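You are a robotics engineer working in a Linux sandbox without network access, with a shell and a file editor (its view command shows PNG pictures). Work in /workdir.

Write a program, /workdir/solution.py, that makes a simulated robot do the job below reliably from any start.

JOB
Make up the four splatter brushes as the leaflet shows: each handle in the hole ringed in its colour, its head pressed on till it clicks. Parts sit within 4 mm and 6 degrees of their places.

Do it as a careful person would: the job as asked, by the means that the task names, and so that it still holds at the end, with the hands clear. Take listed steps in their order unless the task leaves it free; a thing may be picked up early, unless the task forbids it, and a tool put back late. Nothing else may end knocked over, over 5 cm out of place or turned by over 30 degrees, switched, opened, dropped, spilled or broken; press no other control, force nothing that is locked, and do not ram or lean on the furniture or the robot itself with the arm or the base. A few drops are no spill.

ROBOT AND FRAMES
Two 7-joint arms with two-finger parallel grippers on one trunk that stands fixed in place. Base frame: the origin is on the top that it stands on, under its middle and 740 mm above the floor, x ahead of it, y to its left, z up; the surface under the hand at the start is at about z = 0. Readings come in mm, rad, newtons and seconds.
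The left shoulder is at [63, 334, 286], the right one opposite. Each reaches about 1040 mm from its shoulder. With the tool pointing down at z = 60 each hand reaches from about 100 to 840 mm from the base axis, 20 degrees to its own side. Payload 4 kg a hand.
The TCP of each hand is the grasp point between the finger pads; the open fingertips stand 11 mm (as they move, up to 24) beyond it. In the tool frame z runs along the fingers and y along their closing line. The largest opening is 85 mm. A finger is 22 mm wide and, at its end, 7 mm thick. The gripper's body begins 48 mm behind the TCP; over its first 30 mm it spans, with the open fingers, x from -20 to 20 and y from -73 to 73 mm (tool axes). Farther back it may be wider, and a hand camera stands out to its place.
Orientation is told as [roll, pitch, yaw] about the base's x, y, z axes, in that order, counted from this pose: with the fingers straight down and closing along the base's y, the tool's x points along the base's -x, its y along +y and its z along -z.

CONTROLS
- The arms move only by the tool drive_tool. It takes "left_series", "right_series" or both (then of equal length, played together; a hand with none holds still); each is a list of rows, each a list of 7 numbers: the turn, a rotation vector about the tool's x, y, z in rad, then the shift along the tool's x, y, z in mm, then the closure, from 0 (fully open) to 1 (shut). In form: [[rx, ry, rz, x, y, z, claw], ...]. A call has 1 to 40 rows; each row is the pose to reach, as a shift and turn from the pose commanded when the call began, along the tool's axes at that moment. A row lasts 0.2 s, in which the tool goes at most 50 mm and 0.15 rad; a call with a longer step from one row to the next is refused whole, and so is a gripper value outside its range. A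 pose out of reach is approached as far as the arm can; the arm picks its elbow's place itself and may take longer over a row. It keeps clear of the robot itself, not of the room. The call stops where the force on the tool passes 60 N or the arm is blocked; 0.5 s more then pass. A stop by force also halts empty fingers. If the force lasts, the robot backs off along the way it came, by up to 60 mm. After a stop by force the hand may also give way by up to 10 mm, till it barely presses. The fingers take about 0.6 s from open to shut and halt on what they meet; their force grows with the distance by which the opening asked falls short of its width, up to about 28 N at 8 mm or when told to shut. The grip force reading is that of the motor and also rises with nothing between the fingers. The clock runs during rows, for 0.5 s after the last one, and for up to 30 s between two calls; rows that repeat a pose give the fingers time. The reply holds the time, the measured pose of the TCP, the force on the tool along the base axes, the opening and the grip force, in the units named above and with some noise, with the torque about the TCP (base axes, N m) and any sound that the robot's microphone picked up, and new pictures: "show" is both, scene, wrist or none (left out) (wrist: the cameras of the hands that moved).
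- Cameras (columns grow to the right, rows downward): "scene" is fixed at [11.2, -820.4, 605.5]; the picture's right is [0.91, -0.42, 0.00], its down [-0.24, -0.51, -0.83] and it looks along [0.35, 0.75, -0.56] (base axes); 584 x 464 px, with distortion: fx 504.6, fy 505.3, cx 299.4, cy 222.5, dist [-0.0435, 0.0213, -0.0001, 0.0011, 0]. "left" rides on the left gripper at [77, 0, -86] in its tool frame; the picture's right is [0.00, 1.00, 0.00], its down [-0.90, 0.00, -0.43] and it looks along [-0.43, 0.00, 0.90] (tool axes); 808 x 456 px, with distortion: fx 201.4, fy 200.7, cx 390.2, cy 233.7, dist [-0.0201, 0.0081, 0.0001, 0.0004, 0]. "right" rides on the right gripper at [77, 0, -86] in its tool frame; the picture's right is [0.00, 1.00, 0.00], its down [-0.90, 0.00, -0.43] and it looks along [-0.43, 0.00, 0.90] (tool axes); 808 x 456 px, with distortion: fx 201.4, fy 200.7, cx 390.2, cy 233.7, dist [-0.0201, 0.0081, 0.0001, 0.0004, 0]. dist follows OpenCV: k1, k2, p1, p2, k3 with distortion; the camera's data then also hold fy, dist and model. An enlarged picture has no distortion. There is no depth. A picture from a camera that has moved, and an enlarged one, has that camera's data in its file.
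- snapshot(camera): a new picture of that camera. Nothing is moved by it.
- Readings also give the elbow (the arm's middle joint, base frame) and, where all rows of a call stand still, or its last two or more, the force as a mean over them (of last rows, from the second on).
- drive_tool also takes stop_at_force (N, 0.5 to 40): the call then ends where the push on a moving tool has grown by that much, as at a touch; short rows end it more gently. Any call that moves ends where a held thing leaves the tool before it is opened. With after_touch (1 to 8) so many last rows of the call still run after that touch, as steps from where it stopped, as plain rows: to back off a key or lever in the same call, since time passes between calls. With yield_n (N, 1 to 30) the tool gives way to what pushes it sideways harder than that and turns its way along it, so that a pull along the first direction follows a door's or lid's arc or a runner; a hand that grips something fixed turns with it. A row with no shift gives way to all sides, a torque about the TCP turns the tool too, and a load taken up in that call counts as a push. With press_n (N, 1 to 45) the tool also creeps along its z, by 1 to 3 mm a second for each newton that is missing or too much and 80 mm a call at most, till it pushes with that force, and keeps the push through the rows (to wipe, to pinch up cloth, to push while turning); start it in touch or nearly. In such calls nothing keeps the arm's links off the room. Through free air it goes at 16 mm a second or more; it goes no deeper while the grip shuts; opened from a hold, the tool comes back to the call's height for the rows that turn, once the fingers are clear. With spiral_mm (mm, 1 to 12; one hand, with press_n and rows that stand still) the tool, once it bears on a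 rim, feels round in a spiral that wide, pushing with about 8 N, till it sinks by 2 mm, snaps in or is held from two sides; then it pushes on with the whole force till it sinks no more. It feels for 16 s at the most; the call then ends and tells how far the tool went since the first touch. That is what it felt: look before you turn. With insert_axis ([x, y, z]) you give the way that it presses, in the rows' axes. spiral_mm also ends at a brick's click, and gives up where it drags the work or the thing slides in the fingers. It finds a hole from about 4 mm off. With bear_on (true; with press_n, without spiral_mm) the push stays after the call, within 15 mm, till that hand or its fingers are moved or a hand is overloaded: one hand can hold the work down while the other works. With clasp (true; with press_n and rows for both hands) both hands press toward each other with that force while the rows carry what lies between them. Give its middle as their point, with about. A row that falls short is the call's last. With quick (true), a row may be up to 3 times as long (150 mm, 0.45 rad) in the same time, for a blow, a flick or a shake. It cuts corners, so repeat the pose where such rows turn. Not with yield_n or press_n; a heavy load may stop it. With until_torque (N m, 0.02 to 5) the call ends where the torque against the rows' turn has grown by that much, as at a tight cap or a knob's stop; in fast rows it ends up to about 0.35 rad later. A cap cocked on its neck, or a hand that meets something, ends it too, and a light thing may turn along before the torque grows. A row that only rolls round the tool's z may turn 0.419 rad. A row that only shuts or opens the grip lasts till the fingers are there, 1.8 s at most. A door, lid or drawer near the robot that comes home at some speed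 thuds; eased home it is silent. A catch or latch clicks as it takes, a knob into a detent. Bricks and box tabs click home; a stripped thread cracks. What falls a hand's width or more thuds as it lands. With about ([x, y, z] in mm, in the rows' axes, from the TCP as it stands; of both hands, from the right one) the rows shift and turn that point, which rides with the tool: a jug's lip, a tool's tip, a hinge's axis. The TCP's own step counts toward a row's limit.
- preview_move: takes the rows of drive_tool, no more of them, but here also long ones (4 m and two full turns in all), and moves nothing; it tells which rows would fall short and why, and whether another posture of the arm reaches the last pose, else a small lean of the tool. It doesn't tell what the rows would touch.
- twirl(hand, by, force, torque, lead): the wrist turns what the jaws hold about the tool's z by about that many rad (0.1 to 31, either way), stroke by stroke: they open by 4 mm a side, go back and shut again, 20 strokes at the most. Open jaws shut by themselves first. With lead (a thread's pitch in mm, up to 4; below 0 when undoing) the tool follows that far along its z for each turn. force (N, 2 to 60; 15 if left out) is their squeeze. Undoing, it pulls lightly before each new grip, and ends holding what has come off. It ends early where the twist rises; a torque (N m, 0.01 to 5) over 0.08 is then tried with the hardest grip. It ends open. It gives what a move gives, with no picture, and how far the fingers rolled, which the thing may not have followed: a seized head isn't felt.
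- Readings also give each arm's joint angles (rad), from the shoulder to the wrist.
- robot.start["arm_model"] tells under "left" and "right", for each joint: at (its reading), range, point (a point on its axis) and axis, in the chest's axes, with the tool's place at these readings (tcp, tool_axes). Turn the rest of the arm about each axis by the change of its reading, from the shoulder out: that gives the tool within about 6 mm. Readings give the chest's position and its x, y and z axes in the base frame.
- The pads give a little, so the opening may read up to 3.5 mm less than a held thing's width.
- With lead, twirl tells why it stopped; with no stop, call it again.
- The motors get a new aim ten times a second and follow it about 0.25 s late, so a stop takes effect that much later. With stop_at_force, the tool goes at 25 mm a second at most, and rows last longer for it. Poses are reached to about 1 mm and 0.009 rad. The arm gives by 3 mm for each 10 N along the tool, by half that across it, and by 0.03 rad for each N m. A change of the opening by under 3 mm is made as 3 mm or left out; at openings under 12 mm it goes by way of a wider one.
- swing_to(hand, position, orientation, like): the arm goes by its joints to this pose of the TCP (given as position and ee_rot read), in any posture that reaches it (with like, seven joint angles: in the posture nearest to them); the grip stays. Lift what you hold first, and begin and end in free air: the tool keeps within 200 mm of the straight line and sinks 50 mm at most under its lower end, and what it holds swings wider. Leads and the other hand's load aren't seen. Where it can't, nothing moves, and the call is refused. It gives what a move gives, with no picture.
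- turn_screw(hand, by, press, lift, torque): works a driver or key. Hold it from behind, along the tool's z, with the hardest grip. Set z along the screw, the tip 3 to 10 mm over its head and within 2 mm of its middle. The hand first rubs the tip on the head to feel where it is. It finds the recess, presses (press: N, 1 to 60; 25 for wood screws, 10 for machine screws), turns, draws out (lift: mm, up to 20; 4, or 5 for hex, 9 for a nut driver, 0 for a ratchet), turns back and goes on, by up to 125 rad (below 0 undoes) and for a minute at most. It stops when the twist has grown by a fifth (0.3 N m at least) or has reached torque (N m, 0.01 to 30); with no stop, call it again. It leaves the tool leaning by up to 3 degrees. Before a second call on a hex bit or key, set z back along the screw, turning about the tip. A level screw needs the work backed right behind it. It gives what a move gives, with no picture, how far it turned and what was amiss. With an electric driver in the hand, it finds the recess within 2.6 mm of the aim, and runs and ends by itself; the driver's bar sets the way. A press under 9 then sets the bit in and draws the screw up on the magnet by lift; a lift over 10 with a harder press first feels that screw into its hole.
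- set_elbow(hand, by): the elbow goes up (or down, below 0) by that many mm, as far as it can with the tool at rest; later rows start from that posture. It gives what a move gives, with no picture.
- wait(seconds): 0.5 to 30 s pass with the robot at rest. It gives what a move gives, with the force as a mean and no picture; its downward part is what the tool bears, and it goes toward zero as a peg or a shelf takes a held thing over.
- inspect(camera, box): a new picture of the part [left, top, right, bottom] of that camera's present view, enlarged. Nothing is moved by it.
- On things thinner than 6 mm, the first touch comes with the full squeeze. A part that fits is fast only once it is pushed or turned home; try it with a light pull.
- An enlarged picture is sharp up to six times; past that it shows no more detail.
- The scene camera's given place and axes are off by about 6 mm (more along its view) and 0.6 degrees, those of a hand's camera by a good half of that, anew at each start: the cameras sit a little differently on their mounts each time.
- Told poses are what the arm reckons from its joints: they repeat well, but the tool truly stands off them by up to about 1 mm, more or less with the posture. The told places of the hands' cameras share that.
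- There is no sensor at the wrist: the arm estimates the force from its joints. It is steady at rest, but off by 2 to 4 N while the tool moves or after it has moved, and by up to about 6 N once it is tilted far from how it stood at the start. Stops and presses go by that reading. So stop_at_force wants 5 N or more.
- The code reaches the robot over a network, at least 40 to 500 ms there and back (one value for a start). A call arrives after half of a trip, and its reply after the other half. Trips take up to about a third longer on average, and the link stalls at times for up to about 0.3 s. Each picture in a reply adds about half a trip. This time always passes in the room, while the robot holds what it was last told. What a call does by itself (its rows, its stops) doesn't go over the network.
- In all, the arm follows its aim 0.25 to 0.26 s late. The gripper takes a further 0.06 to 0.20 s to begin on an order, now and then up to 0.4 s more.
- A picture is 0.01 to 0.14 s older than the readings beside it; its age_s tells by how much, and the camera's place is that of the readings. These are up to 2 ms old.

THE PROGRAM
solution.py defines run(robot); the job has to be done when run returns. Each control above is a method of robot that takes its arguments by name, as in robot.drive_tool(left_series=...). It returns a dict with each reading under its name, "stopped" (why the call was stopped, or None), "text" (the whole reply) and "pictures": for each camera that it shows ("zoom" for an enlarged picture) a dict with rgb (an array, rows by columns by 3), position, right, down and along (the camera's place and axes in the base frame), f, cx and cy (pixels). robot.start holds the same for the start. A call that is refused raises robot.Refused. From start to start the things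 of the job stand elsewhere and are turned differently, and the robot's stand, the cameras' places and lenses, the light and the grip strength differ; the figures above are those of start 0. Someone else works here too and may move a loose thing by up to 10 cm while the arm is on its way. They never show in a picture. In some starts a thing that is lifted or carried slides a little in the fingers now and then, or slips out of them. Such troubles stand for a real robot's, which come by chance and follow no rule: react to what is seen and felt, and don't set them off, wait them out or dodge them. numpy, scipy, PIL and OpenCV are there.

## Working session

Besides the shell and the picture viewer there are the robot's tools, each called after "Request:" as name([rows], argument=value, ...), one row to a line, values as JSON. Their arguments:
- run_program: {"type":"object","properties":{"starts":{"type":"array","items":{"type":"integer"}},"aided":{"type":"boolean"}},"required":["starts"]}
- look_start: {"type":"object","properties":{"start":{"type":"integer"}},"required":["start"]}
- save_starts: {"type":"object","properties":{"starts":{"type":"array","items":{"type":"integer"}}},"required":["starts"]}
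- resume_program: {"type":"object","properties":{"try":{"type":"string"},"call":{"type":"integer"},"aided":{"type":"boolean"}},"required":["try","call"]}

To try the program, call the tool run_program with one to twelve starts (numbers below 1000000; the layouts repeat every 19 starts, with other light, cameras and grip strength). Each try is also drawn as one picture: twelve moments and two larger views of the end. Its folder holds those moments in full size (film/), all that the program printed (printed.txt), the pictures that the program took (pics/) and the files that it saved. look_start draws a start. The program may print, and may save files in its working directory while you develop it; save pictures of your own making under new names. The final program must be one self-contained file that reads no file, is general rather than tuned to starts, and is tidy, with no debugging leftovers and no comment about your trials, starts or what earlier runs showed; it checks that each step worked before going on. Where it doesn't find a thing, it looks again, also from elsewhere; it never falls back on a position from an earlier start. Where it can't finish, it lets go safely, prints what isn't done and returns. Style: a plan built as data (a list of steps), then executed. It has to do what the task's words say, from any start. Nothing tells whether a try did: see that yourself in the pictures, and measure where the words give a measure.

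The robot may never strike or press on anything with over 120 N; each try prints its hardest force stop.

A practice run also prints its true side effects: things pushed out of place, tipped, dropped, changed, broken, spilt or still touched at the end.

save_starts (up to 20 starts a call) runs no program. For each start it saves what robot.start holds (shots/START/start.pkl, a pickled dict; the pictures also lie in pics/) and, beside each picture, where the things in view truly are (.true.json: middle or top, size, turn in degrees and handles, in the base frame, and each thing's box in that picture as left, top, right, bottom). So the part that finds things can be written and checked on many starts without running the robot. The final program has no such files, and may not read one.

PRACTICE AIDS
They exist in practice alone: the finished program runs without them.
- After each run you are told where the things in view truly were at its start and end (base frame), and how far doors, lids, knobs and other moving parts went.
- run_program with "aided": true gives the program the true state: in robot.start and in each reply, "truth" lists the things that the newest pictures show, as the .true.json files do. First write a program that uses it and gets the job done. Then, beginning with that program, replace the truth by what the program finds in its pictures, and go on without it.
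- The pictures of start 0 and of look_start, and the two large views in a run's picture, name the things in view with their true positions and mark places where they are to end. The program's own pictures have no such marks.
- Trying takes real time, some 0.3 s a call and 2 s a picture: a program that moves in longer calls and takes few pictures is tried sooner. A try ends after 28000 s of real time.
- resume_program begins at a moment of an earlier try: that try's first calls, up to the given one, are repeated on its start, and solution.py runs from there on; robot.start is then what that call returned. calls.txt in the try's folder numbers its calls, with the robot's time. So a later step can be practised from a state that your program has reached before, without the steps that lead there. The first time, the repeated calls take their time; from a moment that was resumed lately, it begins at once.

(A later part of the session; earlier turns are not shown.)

```bash
cd /workdir && cat src/f_cell.py src/g_holds.py
```

```text
# ---------------------------------------------------------------- the workplace

TABLE = box((400, 0, -50), (3000, 3000, 50))
TRUNK = (rod((0, 0, 0), (0, 0, 75), 62), box((-110, 0, 400), (75, 110, 400)))
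UNSEEN = box((500, 0, 0), (380, 700, 280))
PARKING = ((260, 640, 420), (360, 560, 420), (140, 700, 440))


def down_at(point, yaw=0.0, roll=0.0):
    return Pose(np.array(point, float), turn([roll, 0, 0]) @ turn(yaw * UP) @ TOOL_DOWN)


@dataclass(frozen=True)
class Way:
    """Poses for the tool to pass through in straight lines; the last is the one that matters."""
    poses: tuple
    cost: float = 0.0
    opening: float = FULL_OPENING


class Cell:
    """The two arms, what is known of the things, and safe ways to move among them."""

    def __init__(self, robot):
        self.arms = {hand: Arm(robot, hand) for hand in ("left", "right")}
        self.places = {}
        self.surveys = 0
        scene_camera = robot.start["pictures"].get("scene")
        self.fixed = [TABLE, *TRUNK] + ([box(scene_camera["position"], (0, 0, 0), 50)] if scene_camera else [])

    def other(self, arm):
        return self.arms["left" if arm.hand == "right" else "right"]

    def in_stand(self):
        """The parts that stand in the stand or on a handle there."""
        return [name for name, pose in self.places.items() if name not in FIXTURES and pose.axis[2] > 0.9
                and (np.abs(self.places["stand"].into(pose.p)[:2]) < (117, 31)).all()]

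    def place_stand(self, stand):
        """Note a new place of the stand, and of what stands in it."""
        stand = Pose(stand.p * [1, 1, 0], stand.R)
        for name in self.in_stand():
            self.places[name] = stand @ self.places["stand"].inverse() @ self.places[name]
        self.places["stand"] = stand

    def things(self, without=()):
        blocks = [block for name, pose in self.places.items() if name not in without
                  for block in SHAPES[name].blocks(pose)]
        return self.fixed + blocks + [WALL.at(self.places["leaflet"]) if "leaflet" in self.places else UNSEEN]

    def obstacles(self, arm, without=()):
        return self.things(without) + self.other(arm).blocks()

    def travel(self, arm, posture):
        for stop in arm.route(posture, self.obstacles(arm), arm.balls()):
            arm.swing(stop)

    def choose(self, arm, ways, without=(), margin=6.0):
        """The best way that the arm can follow, from some in order of their cost, and the posture to begin it in."""
        blocks, best = self.obstacles(arm, without), (np.inf, None, None)
        for way in itertools.islice(ways, 40):
            if way.cost + 0.6 < best[0]:
                posture, strain = arm.reach(way.poses, blocks, hand_balls(way.opening), margin=margin)
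                best = min(best, (way.cost + 0.3 * strain, way, posture), key=lambda choice: choice[0])
        return best[1:]

    def go(self, arm, ways, without=(), margin=6.0):
        """Swing to the beginning of the best of some ways, and return that way."""
        way, posture = self.choose(arm, ways, without, margin)
        if way is None:
            raise Trouble(f"the {arm.hand} hand cannot get there")
        self.travel(arm, posture)
        return way

    def park(self, arm):
        spots = [np.array(spot) * [1, arm.side, 1] for spot in PARKING]
        if min(np.linalg.norm(arm.pose.p - spot) for spot in spots) > 20:
            self.go(arm, [Way((down_at(spot, arm.side * 1.0),), 5.0 * rank) for rank, spot in enumerate(spots)])

    def views(self, arm, point, span, rolls=(-2.1, 0.0, 2.1), height=85.0):
        """Close pictures of a point from several sides, got by rolling the wrist above it."""
        swept = [(x, y, z, r) for angle in np.arange(0, 6.2, 0.52) for far, z, r in ((83, -98, 27), (55, -60, 25), (48, 10, 15))
                 for x, y, _ in [far * heading(angle)]]
        away = unit((point - arm.chain.points[1]) * [1, 1, 0])
        leans = [np.zeros(3), 0.3 * away, -0.3 * away, 0.3 * heading(np.pi), 0.55 * away, -0.55 * away]
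        choices = sorted(itertools.product(leans, (0, 50, 110)), key=lambda c: 200 * np.linalg.norm(c[0]) + c[1])
        for lean, more in choices:
            R = turn(cross(UP, lean)) @ down_at(point, np.arctan2(-arm.pose.R[1, 0], -arm.pose.R[0, 0])).R
            pose = Pose(point - (height + more) * R[:, 2], R)
            posture, _ = arm.reach([pose], self.obstacles(arm), np.vstack([arm.balls(), swept]), margin=15.0, spare=0.25)
            if posture is not None:
                break
        else:
            raise Trouble(f"the {arm.hand} hand cannot look there")
        views = []
        for roll in sorted(rolls, reverse=bool(arm.posture[6] > 0)):
            self.travel(arm, np.r_[posture[:6], roll])
            views.append(arm.look(point, span))
        return views


# ---------------------------------------------------------------- ways to hold a part

@dataclass(frozen=True)
class Grip:
    """A family of holds, each entry from the best choice to the worst.

    slants: degrees between the fingers and the part's axis, and whether the camera is on the
    side of its upper (1) or lower (-1) end; depths: how far the pads reach past the axis;
    fronts: how far they stay from the lower end; rolls: degrees about the axis from straight above.
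    """
    slants: tuple
    depths: tuple
    fronts: tuple
    openings: tuple
    rolls: tuple = (0, 10, -10, 20, -20, 32, -32)

    def holds(self, pose):
        """(cost, opening, tool pose) of each hold on a part."""
        above = unit(UP - pose.axis[2] * pose.axis) if pose.axis[2] < 0.9 else pose.R[:, 0]
        for choice in itertools.product(*map(enumerate, (self.slants, self.depths, self.fronts, self.openings, self.rolls))):
            ranks, ((slant, camera), depth, front, opening, roll) = zip(*choice)
            out = turn(np.radians(roll) * pose.axis) @ above
            sin, cos = np.sin(np.radians(slant)), np.cos(np.radians(slant))
            R = axes_from(-cos * pose.axis - sin * out, camera * (sin * pose.axis - cos * out))
            tips = pose.along(front + PAD_HALF * sin) + (PAD_HALF * abs(cos) - depth) * out
            yield np.dot(ranks, (0.3, 0.8, 0.4, 1.2, 0.25)), opening, Pose(tips - PAD_TIP * R[:, 2], R)


HANDLE_GRIP = Grip(((45, -1), (52, -1), (38, -1), (60, 1), (70, 1)), (11, 8, 5.5, 4), (54, 47, 61, 40, 70), (28, 21))
RAISING_GRIP = Grip(((60, 1), (55, 1), (65, 1), (45, -1), (40, -1)), (6.5, 5.5, 4.5, 3.5), (2.5, 4.5), (28, 23))
FREEING_GRIP = Grip(tuple(itertools.product((90, 70, 110, 125), (1, -1))), (5, 3.5, 2.5), (0, -8, 8, -16, 16, 24), (28, 23))
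BLADE_GRIP = Grip(((0, 1),), (PAD_HALF,), (6,), (32, 24), (0, 180))
CROWN_GRIP = replace(BLADE_GRIP, rolls=tuple(range(0, 360, 45)))


def free_holds(grip, part, pose, blocks):
    """The holds on a part that the hand can come down to without touching anything else, best first."""
    blocks = [block for block in blocks if block.distance(pose.p) < 350]
    near = [block for block in blocks if block.distance(pose.along(part.length / 2)) < 90]
    width = 2 * part.radii(12.0)[1]
    bodies = {opening: (hand_balls(opening), finger_points(width, opening)) for opening in grip.openings}
    backs = np.array([0, 5, 12, 25, 45])[:, None, None] * UP
    found = []
    for cost, opening, tool in grip.holds(pose):
        balls, points = bodies[opening]
        gap = clearance(near, tool.out(points - backs)).min()
        if gap > 0.8 and clearance(blocks, tool.out(balls[:, :3] - backs), balls[:, 3]).min() > 3:
            found.append((cost + 2 * max(2 - gap, 0), opening, tool))
    return sorted(found, key=lambda hold: hold[0])
```

```bash
cd /workdir && cat src/h_look.py
```

```text
# ---------------------------------------------------------------- looking for the things

LOOKOUTS = (((350, 230, 400), (350, -230, 400)),
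            ((400, 330, 380), (330, 0, 420), (400, -330, 380)),
            ((310, 120, 440), (460, 380, 350), (460, -380, 350), (310, -120, 440)))
LEAST_MATCH = {"leaflet": 0.55, "stand": 0.18, "rack": 0.35, "board": 0.3}
LEAST_FIT = 0.2


def label(name):
    return f"{name} handle" if name in RINGS else f"{name} head" if name in HEADS else name


def table_chart(cell, arm, views):
    """Note where the fixtures are; returns a chart that leaves out all but the loose parts and what they lie on."""
    def new_chart(*hidden):
        chart = Chart(views, np.arange(70, 700, 3.0), np.arange(-620, 560, 3.0))
        chart.hide([rod((60, y, 0), (60, y, 250), 48) for y in (-330, 330)])
        for name in hidden:
            chart.hide(SHAPES[name].blocks(cell.places[name]))
        return chart

    chart = new_chart()
    for name, low, high in (("leaflet", -0.6, 0.6), ("stand", 0, 2 * np.pi), ("rack", 0, np.pi), ("board", 0, np.pi)):
        pose, match = chart.find(STAMPS[name], low, high)
        if match < LEAST_MATCH[name]:
            raise Trouble(f"the {name} is not in view")
        if name != "leaflet":
            pose, _ = fit_level(SHAPES[name], pose, views, 5.0, (10, 4), spacing=2.5)
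        note("fixture", name, match, pose)  #dbg
        if name != "stand" or name not in cell.places:
            cell.places[name] = pose
        elif np.abs(cell.places[name].into(pose.out([[-90, 0, 0], [90, 0, 0]])) - [[-90, 0, 0], [90, 0, 0]]).max() > 3:
            cell.place_stand(pose)
        chart.hide(SHAPES[name].blocks(pose))
    arm.mat = chart.mat
    return new_chart("leaflet", *cell.in_stand())


def calibrate(cell, arm):
    middle = cell.places["stand"].out(RING_TOP * UP)
    views = cell.views(arm, middle, 250, height=75) + cell.views(arm, middle, 250, rolls=(-1.0, 1.2), height=200)
    arm.mount, stand = true_mount(views, arm.mount, cell.places["stand"])
    arm.calibrated = True
    cell.place_stand(stand)
    note("calibrated", "stand", 0, stand)  #dbg


def survey(cell, arm):
    """Look over the whole table, from other places each time, and return the chart of the loose parts."""
    cell.park(cell.other(arm))
    spots, views = LOOKOUTS[cell.surveys % len(LOOKOUTS)], []
    cell.surveys += arm.calibrated
    for spot in sorted(spots, key=lambda spot: spot[1] * np.sign(-arm.pose.p[1])):
        cell.go(arm, [Way((down_at(spot, 0, -arm.side * lean),), 20 * lean) for lean in (0, 0.3, 0.5)])
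        views.append(arm.zoom([arm.lens["cx"] - 235, 0, arm.lens["cx"] + 235, 265]))
    if not arm.calibrated:
        table_chart(cell, arm, views)
        calibrate(cell, arm)
        for view in views:
            view.camera = view.tool @ arm.mount
    return table_chart(cell, arm, views)


def chart_about(arm, views, point, half, pitch):
    steps = np.arange(-half, half, pitch)
    return Chart(views, point[0] + steps, point[1] + steps, arm.mat)


def handle_guess(chart, colour, heights):
    """The pose of a lying handle that best matches a chart, and how well."""
    (pose, match), height = max(((chart.find(handle_stamp(colour, height), 0, 2 * np.pi), height) for height in heights),
                                key=lambda found: found[0][1])
    return lying(HANDLE, pose.p + height * UP, SHOULDER / 2, yaw_of(pose)), match


def examine_handle(cell, arm, colour, spot):
    """Look closely for a lying handle, and note its pose if it is there."""
    views = cell.views(arm, spot, 140, rolls=(-1.0, 1.0))
    guess, match = handle_guess(chart_about(arm, views, spot, 85, 2.0), colour, (7, 16, 25, 40, 59))
    guesses = [lying(HANDLE, guess.along(SHOULDER / 2), SHOULDER / 2, np.arctan2(*guess.axis[1::-1]) + flip, dip)
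               for flip in (0, np.pi) for dip in (0, -0.3, 0.3)]
    pose, fit = best_fit(HANDLE, guesses, views)
    body, spigot = (colours(tint_along(pose, views, *stretch) - arm.mat) for stretch in ((10, 85), (98, 104)))
    note("examine", colour, (fit, match, body[colour], spigot["metal"]), pose)  #dbg
    if fit > LEAST_FIT and body[colour] > 0.5 and spigot["metal"] > 0.3:
        cell.places[colour] = pose


def examine_spot(cell, arm, spot):
    """Look closely at a spot of metal, and note which head it is and how it lies."""
    views = cell.views(arm, spot, 100)
    chart, fits = chart_about(arm, views, spot, 51, 1.5), {}
    shines = {height: chart.shine(height)[16:-16, 16:-16] for height in (9, 17, 33, 61)}
    height = max(shines, key=lambda height: shines[height].max())
    ferrule = chart.grid[16:-16, 16:-16].reshape(-1, 3)[shines[height].argmax()] + height * UP
    for name, part in HEADS.items():
        if name not in cell.in_stand():
            guesses = [lying(part, ferrule, 16, yaw, 0.15) for yaw in np.arange(12) * np.pi / 6]
            guesses += [level(*ferrule[:2], floor, yaw) for floor in (0, 8) for yaw in (0, np.pi / 2)]
            fits[name] = best_fit(part, guesses, views)
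    name = max(fits, key=lambda name: fits[name][1])
    note("spot", name, (*[fit[1] for fit in fits.values()], *(tint_along(fits[name][0], views, 36, 45) - arm.mat)), fits[name][0])  #dbg
    if fits[name][1] > LEAST_FIT:
        cell.places[name] = fits[name][0]


def examine(cell, arm, name):
    """Look closely where a part was last seen; it is forgotten unless it is still about there."""
    part, last = SHAPES[name], cell.places[name]
    if last.axis[2] > 0.9:
        views = cell.views(arm, last.along(part.length - 30), 85)
        screens = [block for other in ("stand", *cell.in_stand()) if other != name and other not in RINGS
                   for block in SHAPES[other].blocks(cell.places[other])]
        pose, fit = shaken_fit(part, last, [view.behind(screens) for view in views])
        note("upright", name, fit, pose)  #dbg
        if fit > LEAST_FIT and pose.axis[2] > 0.99:
            cell.places[name] = pose
            return
    del cell.places[name]
    if name in RINGS:
        examine_handle(cell, arm, name, last.along(50))
    else:
        examine_spot(cell, arm, last.along(16))


def search(cell, arm, names):
    """Survey the table and note where those of these parts are that are not yet in the stand."""
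    chart = survey(cell, arm)
    loose = [name for name in names if name not in cell.in_stand()]
    for name in loose:
        cell.places.pop(name, None)
        if name in RINGS:
            guess, match = handle_guess(chart, name, (25, 9))
            note("sighted", name, match, guess)  #dbg
            if match > 0.4:
                cell.places[name] = guess
    for spot, shine in chart.ferrules()[:7]:
        explained = any(np.linalg.norm(cell.places[name].along(16) - spot) < 25 for name in HEADS if name in cell.places)
        if shine > 0.25 and not explained and any(name in HEADS and name not in cell.places for name in loose):
            examine_spot(cell, arm, spot)


def locate(cell, arm, name):
    """Make sure where a part is now."""
    cell.park(cell.other(arm))
    for searches in range(len(LOOKOUTS) + 1):
        if searches or not arm.calibrated or name not in cell.places:
            search(cell, arm, RINGS if name in RINGS else HEADS)
        if name in cell.places:
            examine(cell, arm, name)
        if name in cell.places:
            return cell.places[name]
    raise Trouble(f"the {label(name)} is nowhere to be seen")
```

```bash
cd /workdir && cat src/i_work.py dev/trace.py dev/sub.py dev/x1.py
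```

```text
# ---------------------------------------------------------------- handling the parts

STAND_OFF, LIFT = 45.0, 60.0


def ways_to_take(cell, name, grip):
    for cost, opening, tool in free_holds(grip, SHAPES[name], cell.places[name], cell.things([name])):
        near = tool.shifted(-STAND_OFF * tool.axis)
        yield Way((near.shifted(40 * UP), near, tool), cost, opening)


def take(cell, arms, name, grip):
    """Shut one of these hands on a part; returns its arm, or None if neither can."""
    part, ways = SHAPES[name], list(ways_to_take(cell, name, grip))
    for arm in arms if ways else ():
        if cell.choose(arm, ways, [name], 2.0)[0] is not None:
            break
    else:
        return None
    cell.park(cell.other(arm))
    way = cell.go(arm, ways, [name], 2.0)
    arm.opening = way.opening
    arm.glide(way.poses[1])
    last = cell.places[name]
    middle = last.along(part.length / 2)
    pose, fit = fit_outline(part, last, [arm.look(middle, 1.5 * part.length)],
                            freedoms(np.diag([1.0, 1.0, 0.3]), [0.02 * UP]), middle, (3.5,))
    note("pregrasp", name, (fit, way.cost, way.opening, *last.into(pose.p)), pose)  #dbg
    if fit < LEAST_FIT:
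        raise Trouble(f"the {label(name)} is no longer where it was")
    arm.glide(pose @ last.inverse() @ way.poses[2])
    arm.grip(0)
    held = arm.pose.inverse() @ pose
    arm.load, arm.held = name, held.shifted([0, -held.along(12)[1], 0])
    del cell.places[name]
    note("shut", name, (arm.width, *arm.read("ft_force")), pose)  #dbg
    check_hold(arm)
    return arm


def check_hold(arm):
    if not -4.5 < arm.width - 2 * SHAPES[arm.load].radii(12.0)[1] < 3.5:
        raise Trouble(f"the {label(arm.load)} is not between the fingers")


def lift(arm):
    arm.glide(arm.pose.shifted(LIFT * UP))
    check_hold(arm)


def gauge(arm, view):
    """Measure anew how the load sits in the fingers, where it may have slid or swivelled."""
    part, tool = SHAPES[arm.load], view.tool
    pivot = arm.held.along(arm.held.into([0, 0, PAD_TIP - 10])[2])
    x, y, z = tool.R.T
    basis = freedoms([1.5 * x, 0.3 * y, 1.5 * z], [0.01 * x, 0.05 * y, 0.01 * z])
    slips = [Pose(pivot - turn([0, swivel, 0]) @ pivot, turn([0, swivel, 0])) for swivel in (0.15, -0.15, 0.35, -0.35)]
    slips += [Pose(length * arm.held.axis, np.eye(3)) for length in (-10, -5, 5)]
    fits = [fit_outline(part, tool @ slip @ arm.held, [view], basis, tool.out(pivot), (4, 2))
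            for slip in [level(0, 0, 0, 0)] + slips]
    pose, fit = best_of([(fits[0][0], fits[0][1] + 0.03)] + fits[1:])
    held = tool.inverse() @ pose
    note("gauge", arm.load, (*[f[1] for f in fits], *(held.p - arm.held.p), *np.degrees(turn_between(arm.held.R, held.R))), pose)  #dbg
    if fit < LEAST_FIT:
        raise Trouble(f"the {label(arm.load)} is not where it was in the fingers")
    arm.held = held


def ways_to_put(arm, targets):
    """Ways that bring the load straight down to each of some (cost, pose)."""
    for cost, target in targets:
        tool = target @ arm.held.inverse()
        yield Way((tool.shifted((LIFT + 30) * UP), tool.shifted(45 * UP), tool), cost, arm.width)


def headings(point, count):
    return [level(*point, yaw) for yaw in np.arange(count) * 2 * np.pi / count]


def let_go(cell, arm, opening=32.0):
    """Open the fingers, note where the load was left and draw back."""
    name, pose = arm.load, arm.pose @ arm.held
    arm.grip(opening)
    arm.load, cell.places[name] = None, pose
    arm.glide(arm.pose.shifted(-STAND_OFF * arm.pose.axis))
    arm.opening = FULL_OPENING
    arm.glide(arm.pose.shifted(25 * UP))


def free_spots(cell, arm, room):
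    """Places on the bare mat with this much room round them, the handiest first."""
    spots = np.array(list(itertools.product(range(250, 541, 20), range(-500, 401, 20), [10])), float)
    gap = clearance(cell.things()[1:], spots[:, None])
    span = np.linalg.norm((spots - arm.chain.points[1])[:, :2], axis=1)
    cost = np.linalg.norm(spots - arm.pose.p, axis=1) / 200 + np.abs(span - 450) / 150 + np.maximum(room + 30 - gap, 0) / 15
    chosen = []
    for k in np.argsort(cost):
        if gap[k] > room and all(np.linalg.norm(spots[k] - spot) > 70 for _, spot in chosen):
            chosen.append((cost[k], spots[k] * [1, 1, 0]))
    return chosen[:5]


def set_down(cell, arm, targets):
    """Put the load on the mat in the best of some (cost, pose), feeling for the touch."""
    part = SHAPES[arm.load]
    way = cell.go(arm, ways_to_put(arm, targets), margin=2.0)
    target = way.poses[-1] @ arm.held
    check_hold(arm)
    gauge(arm, arm.look(arm.pose.out(arm.held.along(part.length / 2)), 1.6 * part.length))
    tool = upright_like(target, arm) @ arm.held.inverse()
    arm.glide(tool.shifted(16 * UP))
    stopped = arm.slide(tool.shifted(-4 * UP), step=1.5, stop_at_force=6)
    note("down", arm.load, (bool(stopped), arm.pose.p[2] - tool.p[2], *arm.read("ft_force")), arm.pose @ arm.held)  #dbg
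    let_go(cell, arm)


def upright_like(target, arm):
    """The pose at a target's place and along its axis that takes the least turn of the load."""
    return Pose(target.p, axes_from(target.axis, (arm.pose @ arm.held).R[:, 0]))


def lay_down(cell, arm):
    """Lay the load on the mat, where it is easy to take again."""
    part, targets = SHAPES[arm.load], []
    above = unit(-UP + arm.held.axis[2] * arm.held.axis) if abs(arm.held.axis[2]) < 0.9 else np.array([1.0, 0, 0])
    rolled = Pose(np.zeros(3), axes_from(UP, arm.held.R.T @ above)).inverse()
    for cost, spot in free_spots(cell, arm, part.length / 2 + 45):
        away = np.arctan2(*(spot - arm.chain.points[1])[1::-1])
        for swerve in (0, 0.6, -0.6, 1.3, -1.3):
            axis = heading(away + swerve)
            pose = Pose(spot + 9 * UP - part.length / 2 * axis, axes_from(axis, UP)) @ rolled
            targets.append((cost + abs(swerve), pose))
    set_down(cell, arm, sorted(targets, key=lambda target: target[0]))


def stand_up(cell, arm):
    set_down(cell, arm, [(cost, pose) for cost, spot in free_spots(cell, arm, 55) for pose in headings(spot, 8)])


def hover(arm, height, aim):
    """Hold the load a little above the pose that aim finds in a picture, till a new picture asks for no change."""
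    for _ in range(4):
        check_hold(arm)
        now = arm.pose @ arm.held
        view = arm.look(now.along(0.2 * SHAPES[arm.load].length), 1.7 * SHAPES[arm.load].length)
        gauge(arm, view)
        tool = aim(view) @ arm.held.inverse()
        goal, here = tool.shifted(height * UP), arm.pose
        note("hover", arm.load, (*(goal.p - here.p), *np.degrees(turn_between(here.R, goal.R))), arm.pose @ arm.held)  #dbg
        if np.linalg.norm(goal.p - here.p) < 3 and np.linalg.norm(turn_between(here.R, goal.R)) < 0.04:
            break
        arm.glide(goal)
    return tool


def seat(cell, colour, height=0.0):
    """The place of a handle in its hole, or of what is so much higher up on it."""
    return cell.places["stand"] @ level(RINGS[colour], 0, HOLE_FLOOR + height, 0)


def sits(cell, name, place):
    """Whether a part is well within its tolerance of a place."""
    pose = cell.places.get(name)
    if pose is None:
        return False
    off = place.into(pose.p)
    twist = np.arcsin(abs(pose.R[:, 0] @ place.R[:, 1])) * SHAPES[name].bladed
    return np.linalg.norm(off[:2]) < 3.5 and abs(off[2]) < 2.0 and angle_between(pose.axis, UP) < 0.08 and twist < 0.07


def insert_handle(cell, arm, colour):
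    def aim(view):
        stand, fit = fit_level(FIXTURES["stand"], cell.places["stand"], [view], 1.5, (5, 2))
        note("ring", "stand", (fit, *cell.places["stand"].into(stand.p)), stand)  #dbg
        if fit < LEAST_FIT:
            raise Trouble("the stand is no longer where it was")
        cell.place_stand(stand)
        return upright_like(seat(cell, colour), arm)

    way = cell.go(arm, ways_to_put(arm, [(0, pose) for pose in headings(seat(cell, colour).p, 16)]), margin=2.0)
    arm.glide(way.poses[-1].shifted(58 * UP))
    for _ in range(3):
        tool = hover(arm, 58, aim)
        arm.glide(tool.shifted(40 * UP))
        stopped = arm.slide(tool.shifted(-3 * UP), step=3.0, stop_at_force=14)
        note("insert", colour, (bool(stopped), arm.pose.p[2] - tool.p[2], *arm.read("ft_force")), arm.pose @ arm.held)  #dbg
        if arm.pose.p[2] < tool.p[2] + 5:
            return let_go(cell, arm)
        arm.slide(tool.shifted(58 * UP))
    raise Trouble(f"the {colour} handle does not go into its hole")


def mount_head(cell, arm, name, colour):
    """Bring the head in the hand down over the handle's spigot."""
    def aim(view):
        last = cell.places[colour]
        x, y, _ = np.eye(3)
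        pose, fit = fit_outline(HANDLE, last, [view], freedoms([x, y, 0.2 * UP], [0.01 * x, 0.01 * y]), last.along(15), (4, 2))
        note("spigot", colour, (fit, *(pose.along(107) - last.along(107))), pose)  #dbg
        if fit < LEAST_FIT:
            raise Trouble(f"the {colour} handle is no longer where it was")
        cell.places[colour] = pose
        return Pose(pose.along(SHOULDER), target.R)

    place = seat(cell, colour, SHOULDER)
    count = 2 if HEADS[name].bladed else 8
    way = cell.go(arm, ways_to_put(arm, [(0, place @ pose) for pose in headings((0, 0, 0), count)]), margin=2.0)
    target = way.poses[-1] @ arm.held
    arm.glide(way.poses[-1].shifted(32 * UP))
    for _ in range(3):
        tool = hover(arm, 32, aim)
        arm.glide(tool.shifted(17 * UP))
        stopped = arm.slide(tool.shifted(-1 * UP), step=1.5, stop_at_force=7)
        note("mount", name, (bool(stopped), arm.pose.p[2] - tool.p[2], *arm.read("ft_force")), arm.pose @ arm.held)  #dbg
        print(arm.reply["text"])  #dbg
        if arm.pose.p[2] < tool.p[2] + 7:
            return tool
        arm.slide(tool.shifted(32 * UP))
    raise Trouble(f"the {name} head does not go onto its handle")


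def press_home(cell, arm, tool):
    stopped = arm.slide(tool.shifted(-12 * UP), step=1.5, stop_at_force=30)
    note("press", arm.load, (bool(stopped), arm.pose.p[2] - tool.p[2], *arm.read("ft_force")), arm.pose @ arm.held)  #dbg
    print(arm.reply["text"], {k: v for k, v in arm.reply.items() if "sound" in k})  #dbg
    arm.slide(tool)
    let_go(cell, arm)


# ---------------------------------------------------------------- the job

def set_handle(cell, colour):
    arm = cell.arms["left"]
    locate(cell, arm, colour)
    if not sits(cell, colour, seat(cell, colour)):
        arm = take(cell, [arm], colour, HANDLE_GRIP)
        if arm is None:
            raise Trouble(f"the {colour} handle cannot be gripped where it lies")
        lift(arm)
        insert_handle(cell, arm, colour)
        locate(cell, arm, colour)
    if not sits(cell, colour, seat(cell, colour)):
        raise Trouble(f"the {colour} handle does not sit in its hole")


def fit_head(cell, name, colour):
    right, left = cell.arms["right"], cell.arms["left"]
    for _ in range(4):
        if locate(cell, right, name).axis[2] > 0.9:
            break
        for grip, put in ((RAISING_GRIP, stand_up), (FREEING_GRIP, lay_down)):
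            arm = take(cell, [right, left], name, grip)
            if arm is not None:
                lift(arm)
                put(cell, arm)
                break
        else:
            raise Trouble(f"the {name} head cannot be gripped where it lies")
    else:
        raise Trouble(f"the {name} head does not stay upright")
    arm = take(cell, [right], name, BLADE_GRIP if HEADS[name].bladed else CROWN_GRIP)
    if arm is None:
        raise Trouble(f"the {name} head cannot be gripped from above")
    lift(arm)
    press_home(cell, arm, mount_head(cell, arm, name, colour))
    locate(cell, arm, name)
    if not sits(cell, name, seat(cell, colour, SHOULDER)):
        raise Trouble(f"the {name} head does not sit on its handle")


PLAN = [
    (set_handle, "red"),
    (set_handle, "blue"),
    (set_handle, "black"),
    (set_handle, "yellow"),
    (fit_head, "flat", "red"),
    (fit_head, "stencil", "blue"),
    (fit_head, "fan", "black"),
    (fit_head, "round", "yellow"),
]


def run(robot):
    robot = spy(robot)  #dbg
    cell = Cell(robot)
    for arm in cell.arms.values():
        arm.slide(arm.pose.shifted(max(380 - arm.pose.p[2], 0) * UP), step=40)
    for step, *details in PLAN:
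        try:
            step(cell, *details)
        except Trouble as trouble:
            print("TROUBLE", trouble)
            break
    for arm in cell.arms.values():
        cell.park(arm)

import pickle, time, traceback
np.set_printoptions(precision=2, suppress=True, linewidth=200)
TRUE = {"brush stand": "stand", "handle board": "rack", "brush head board": "board", "brush leaflet": "leaflet"}
class Spy:
    def __init__(s, robot):
        s._r = robot; s.T = {}; s.start = robot.start; s.Refused = robot.Refused; s.n = 0; s.t = 0; s.pics = []; s.notes = []; s.see(robot.start)
    def see(s, r):
        for t in r.get("truth", []): s.T[TRUE.get(t["name"], t["name"].split()[0])] = t
    def __getattr__(s, name):
        f = getattr(s._r, name)
        def call(**k):
            try: r = f(**k)
            except s.Refused as e:
                h = k.get("hand"); print("REFUSED", name, e, {a: np.array(b) for a, b in k.items()}, "from", h and np.array(s.last[h + "_joint angles"]), h and s.last[h + "_position"]); raise
            s.n += 1; s.t = r.get("t", s.t); s.see(r)
            if "t" in r and "left_position" in r: s.last = r
            if name == "swing_to":
                h = k["hand"]; dq = np.abs(np.array(r[h + "_joint angles"]) - k["like"]).max()
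                if VERBOSE or dq > 0.3: print("   swing", s.n, h, np.array(k["position"]), np.array(k["like"]), "dq %.2f" % dq)
            if r.get("stopped") and "stop_at_force" not in k or r.get("stopped") and "as much as was asked" not in r["stopped"]: print("   STOPPED", s.n, name, r["stopped"])
            return r
        return call
def spy(robot):
    global SPY
    SPY = Spy(robot); return SPY
_zoom = Arm.zoom
def zoom(self, frame):
    v = _zoom(self, frame)
    SPY.pics.append(dict(n=SPY.n, hand=self.hand, png=cv2.imencode(".png", v.rgb.astype("u1")[:, :, ::-1])[1], f=v.f, cx=v.centre[0], cy=v.centre[1], w=self.width,
                         tool=(v.tool.p, v.tool.R), camera=(v.camera.p, v.camera.R), mat=self.mat, truth=dict(SPY.T)))
    return v
Arm.zoom = zoom
def note(tag, name, values, pose):
    SPY.notes.append(dict(tag=tag, name=name, values=values, pose=(pose.p, pose.R), pic=len(SPY.pics) - 1, n=SPY.n))
    if tag in QUIET: return
    t = SPY.T.get(name); s = ""
    c = pose.p if name in FIXTURES else pose.along(SHAPES[name].length / 2)
    if t is not None:
        s = "err %s" % np.round(c - t["centre"], 1)[:2 if name in FIXTURES else 3] + " true tilt %s yaw %s" % (t["tilt"], t["yaw"])
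    print("[%d p%d %.0fs] %s %s" % (SPY.n, len(SPY.pics) - 1, SPY.t, tag, name), np.round(np.array(values, float), 2), "at", np.round(c, 1),
          "tilt %.1f yaw %.1f" % (np.degrees(angle_between(pose.axis, UP)), np.degrees(yaw_of(pose))), s)
VERBOSE = False; QUIET = ("fixture", "sighted", "hover", "ring")
_slide = Arm.slide
def slide(self, goal, *a, **k):
    here = self.pose; r = _slide(self, goal, *a, **k)
    if VERBOSE or not r and np.linalg.norm(goal.p - self.pose.p) > 1.2: print("   slide", SPY.n, goal.p - here.p, "left", goal.p - self.pose.p, np.degrees(turn_between(self.pose.R, goal.R)), self.read("ft_force"))
    return r
Arm.slide = slide
_run = run
def run(robot):
    try:
        _run(robot)
    except Exception:
        print(traceback.format_exc())
    pickle.dump(dict(pics=SPY.pics, notes=SPY.notes), open("data.pkl", "wb"))
    print("END", SPY.n, "calls", len(SPY.pics), "pics", SPY.t, "s; cpu %.0f" % time.process_time())
def sub(f,a,b,c=1):
    f='/workdir/'+f; s=open(f).read(); assert a in s,(f,a); open(f,'w').write(s.replace(a,b,c))
def between(f,a,b,new):
    f='/workdir/'+f; s=open(f).read(); i=s.index(a); j=s.index(b,i) if b else len(s); open(f,'w').write(s[:i]+new+s[j:])

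def run(robot):
    robot = spy(robot); robot.last = robot.start
    arm = Arm.__new__(Arm); arm.robot, arm.hand, arm.reply, arm.opening = robot, "right", robot.start, 0.0
    arm.aim = p0 = arm.pose; out = []; sten = robot.start["t"] < 800
    heard = lambda: [l for l in arm.reply["text"].splitlines() if "heard" in l]
    for a in (3, 8, 10, 14, 21, 27, 30, 34, 38, 44):
        arm.grip(30); arm.slide(p0.shifted((a - 6) * UP), 5); arm.grip(0); out.append((a, arm.width))
    print(out)
    a = 11 if sten else 31; arm.grip(30); arm.slide(p0.shifted((a - 6) * UP), 5); arm.grip(0); z0 = arm.pose.p[2]
    for i in range(16):
        arm.drive([[0, 0, 0, 0, 0, 2.5]] * 3)
        print(i + 1, "a %.1f" % (arm.pose.p[2] - z0 + a), arm.read("ft_force"), arm.width, arm.read("gripper_force"), heard())
        if arm.read("ft_force")[2] > 35: break
```

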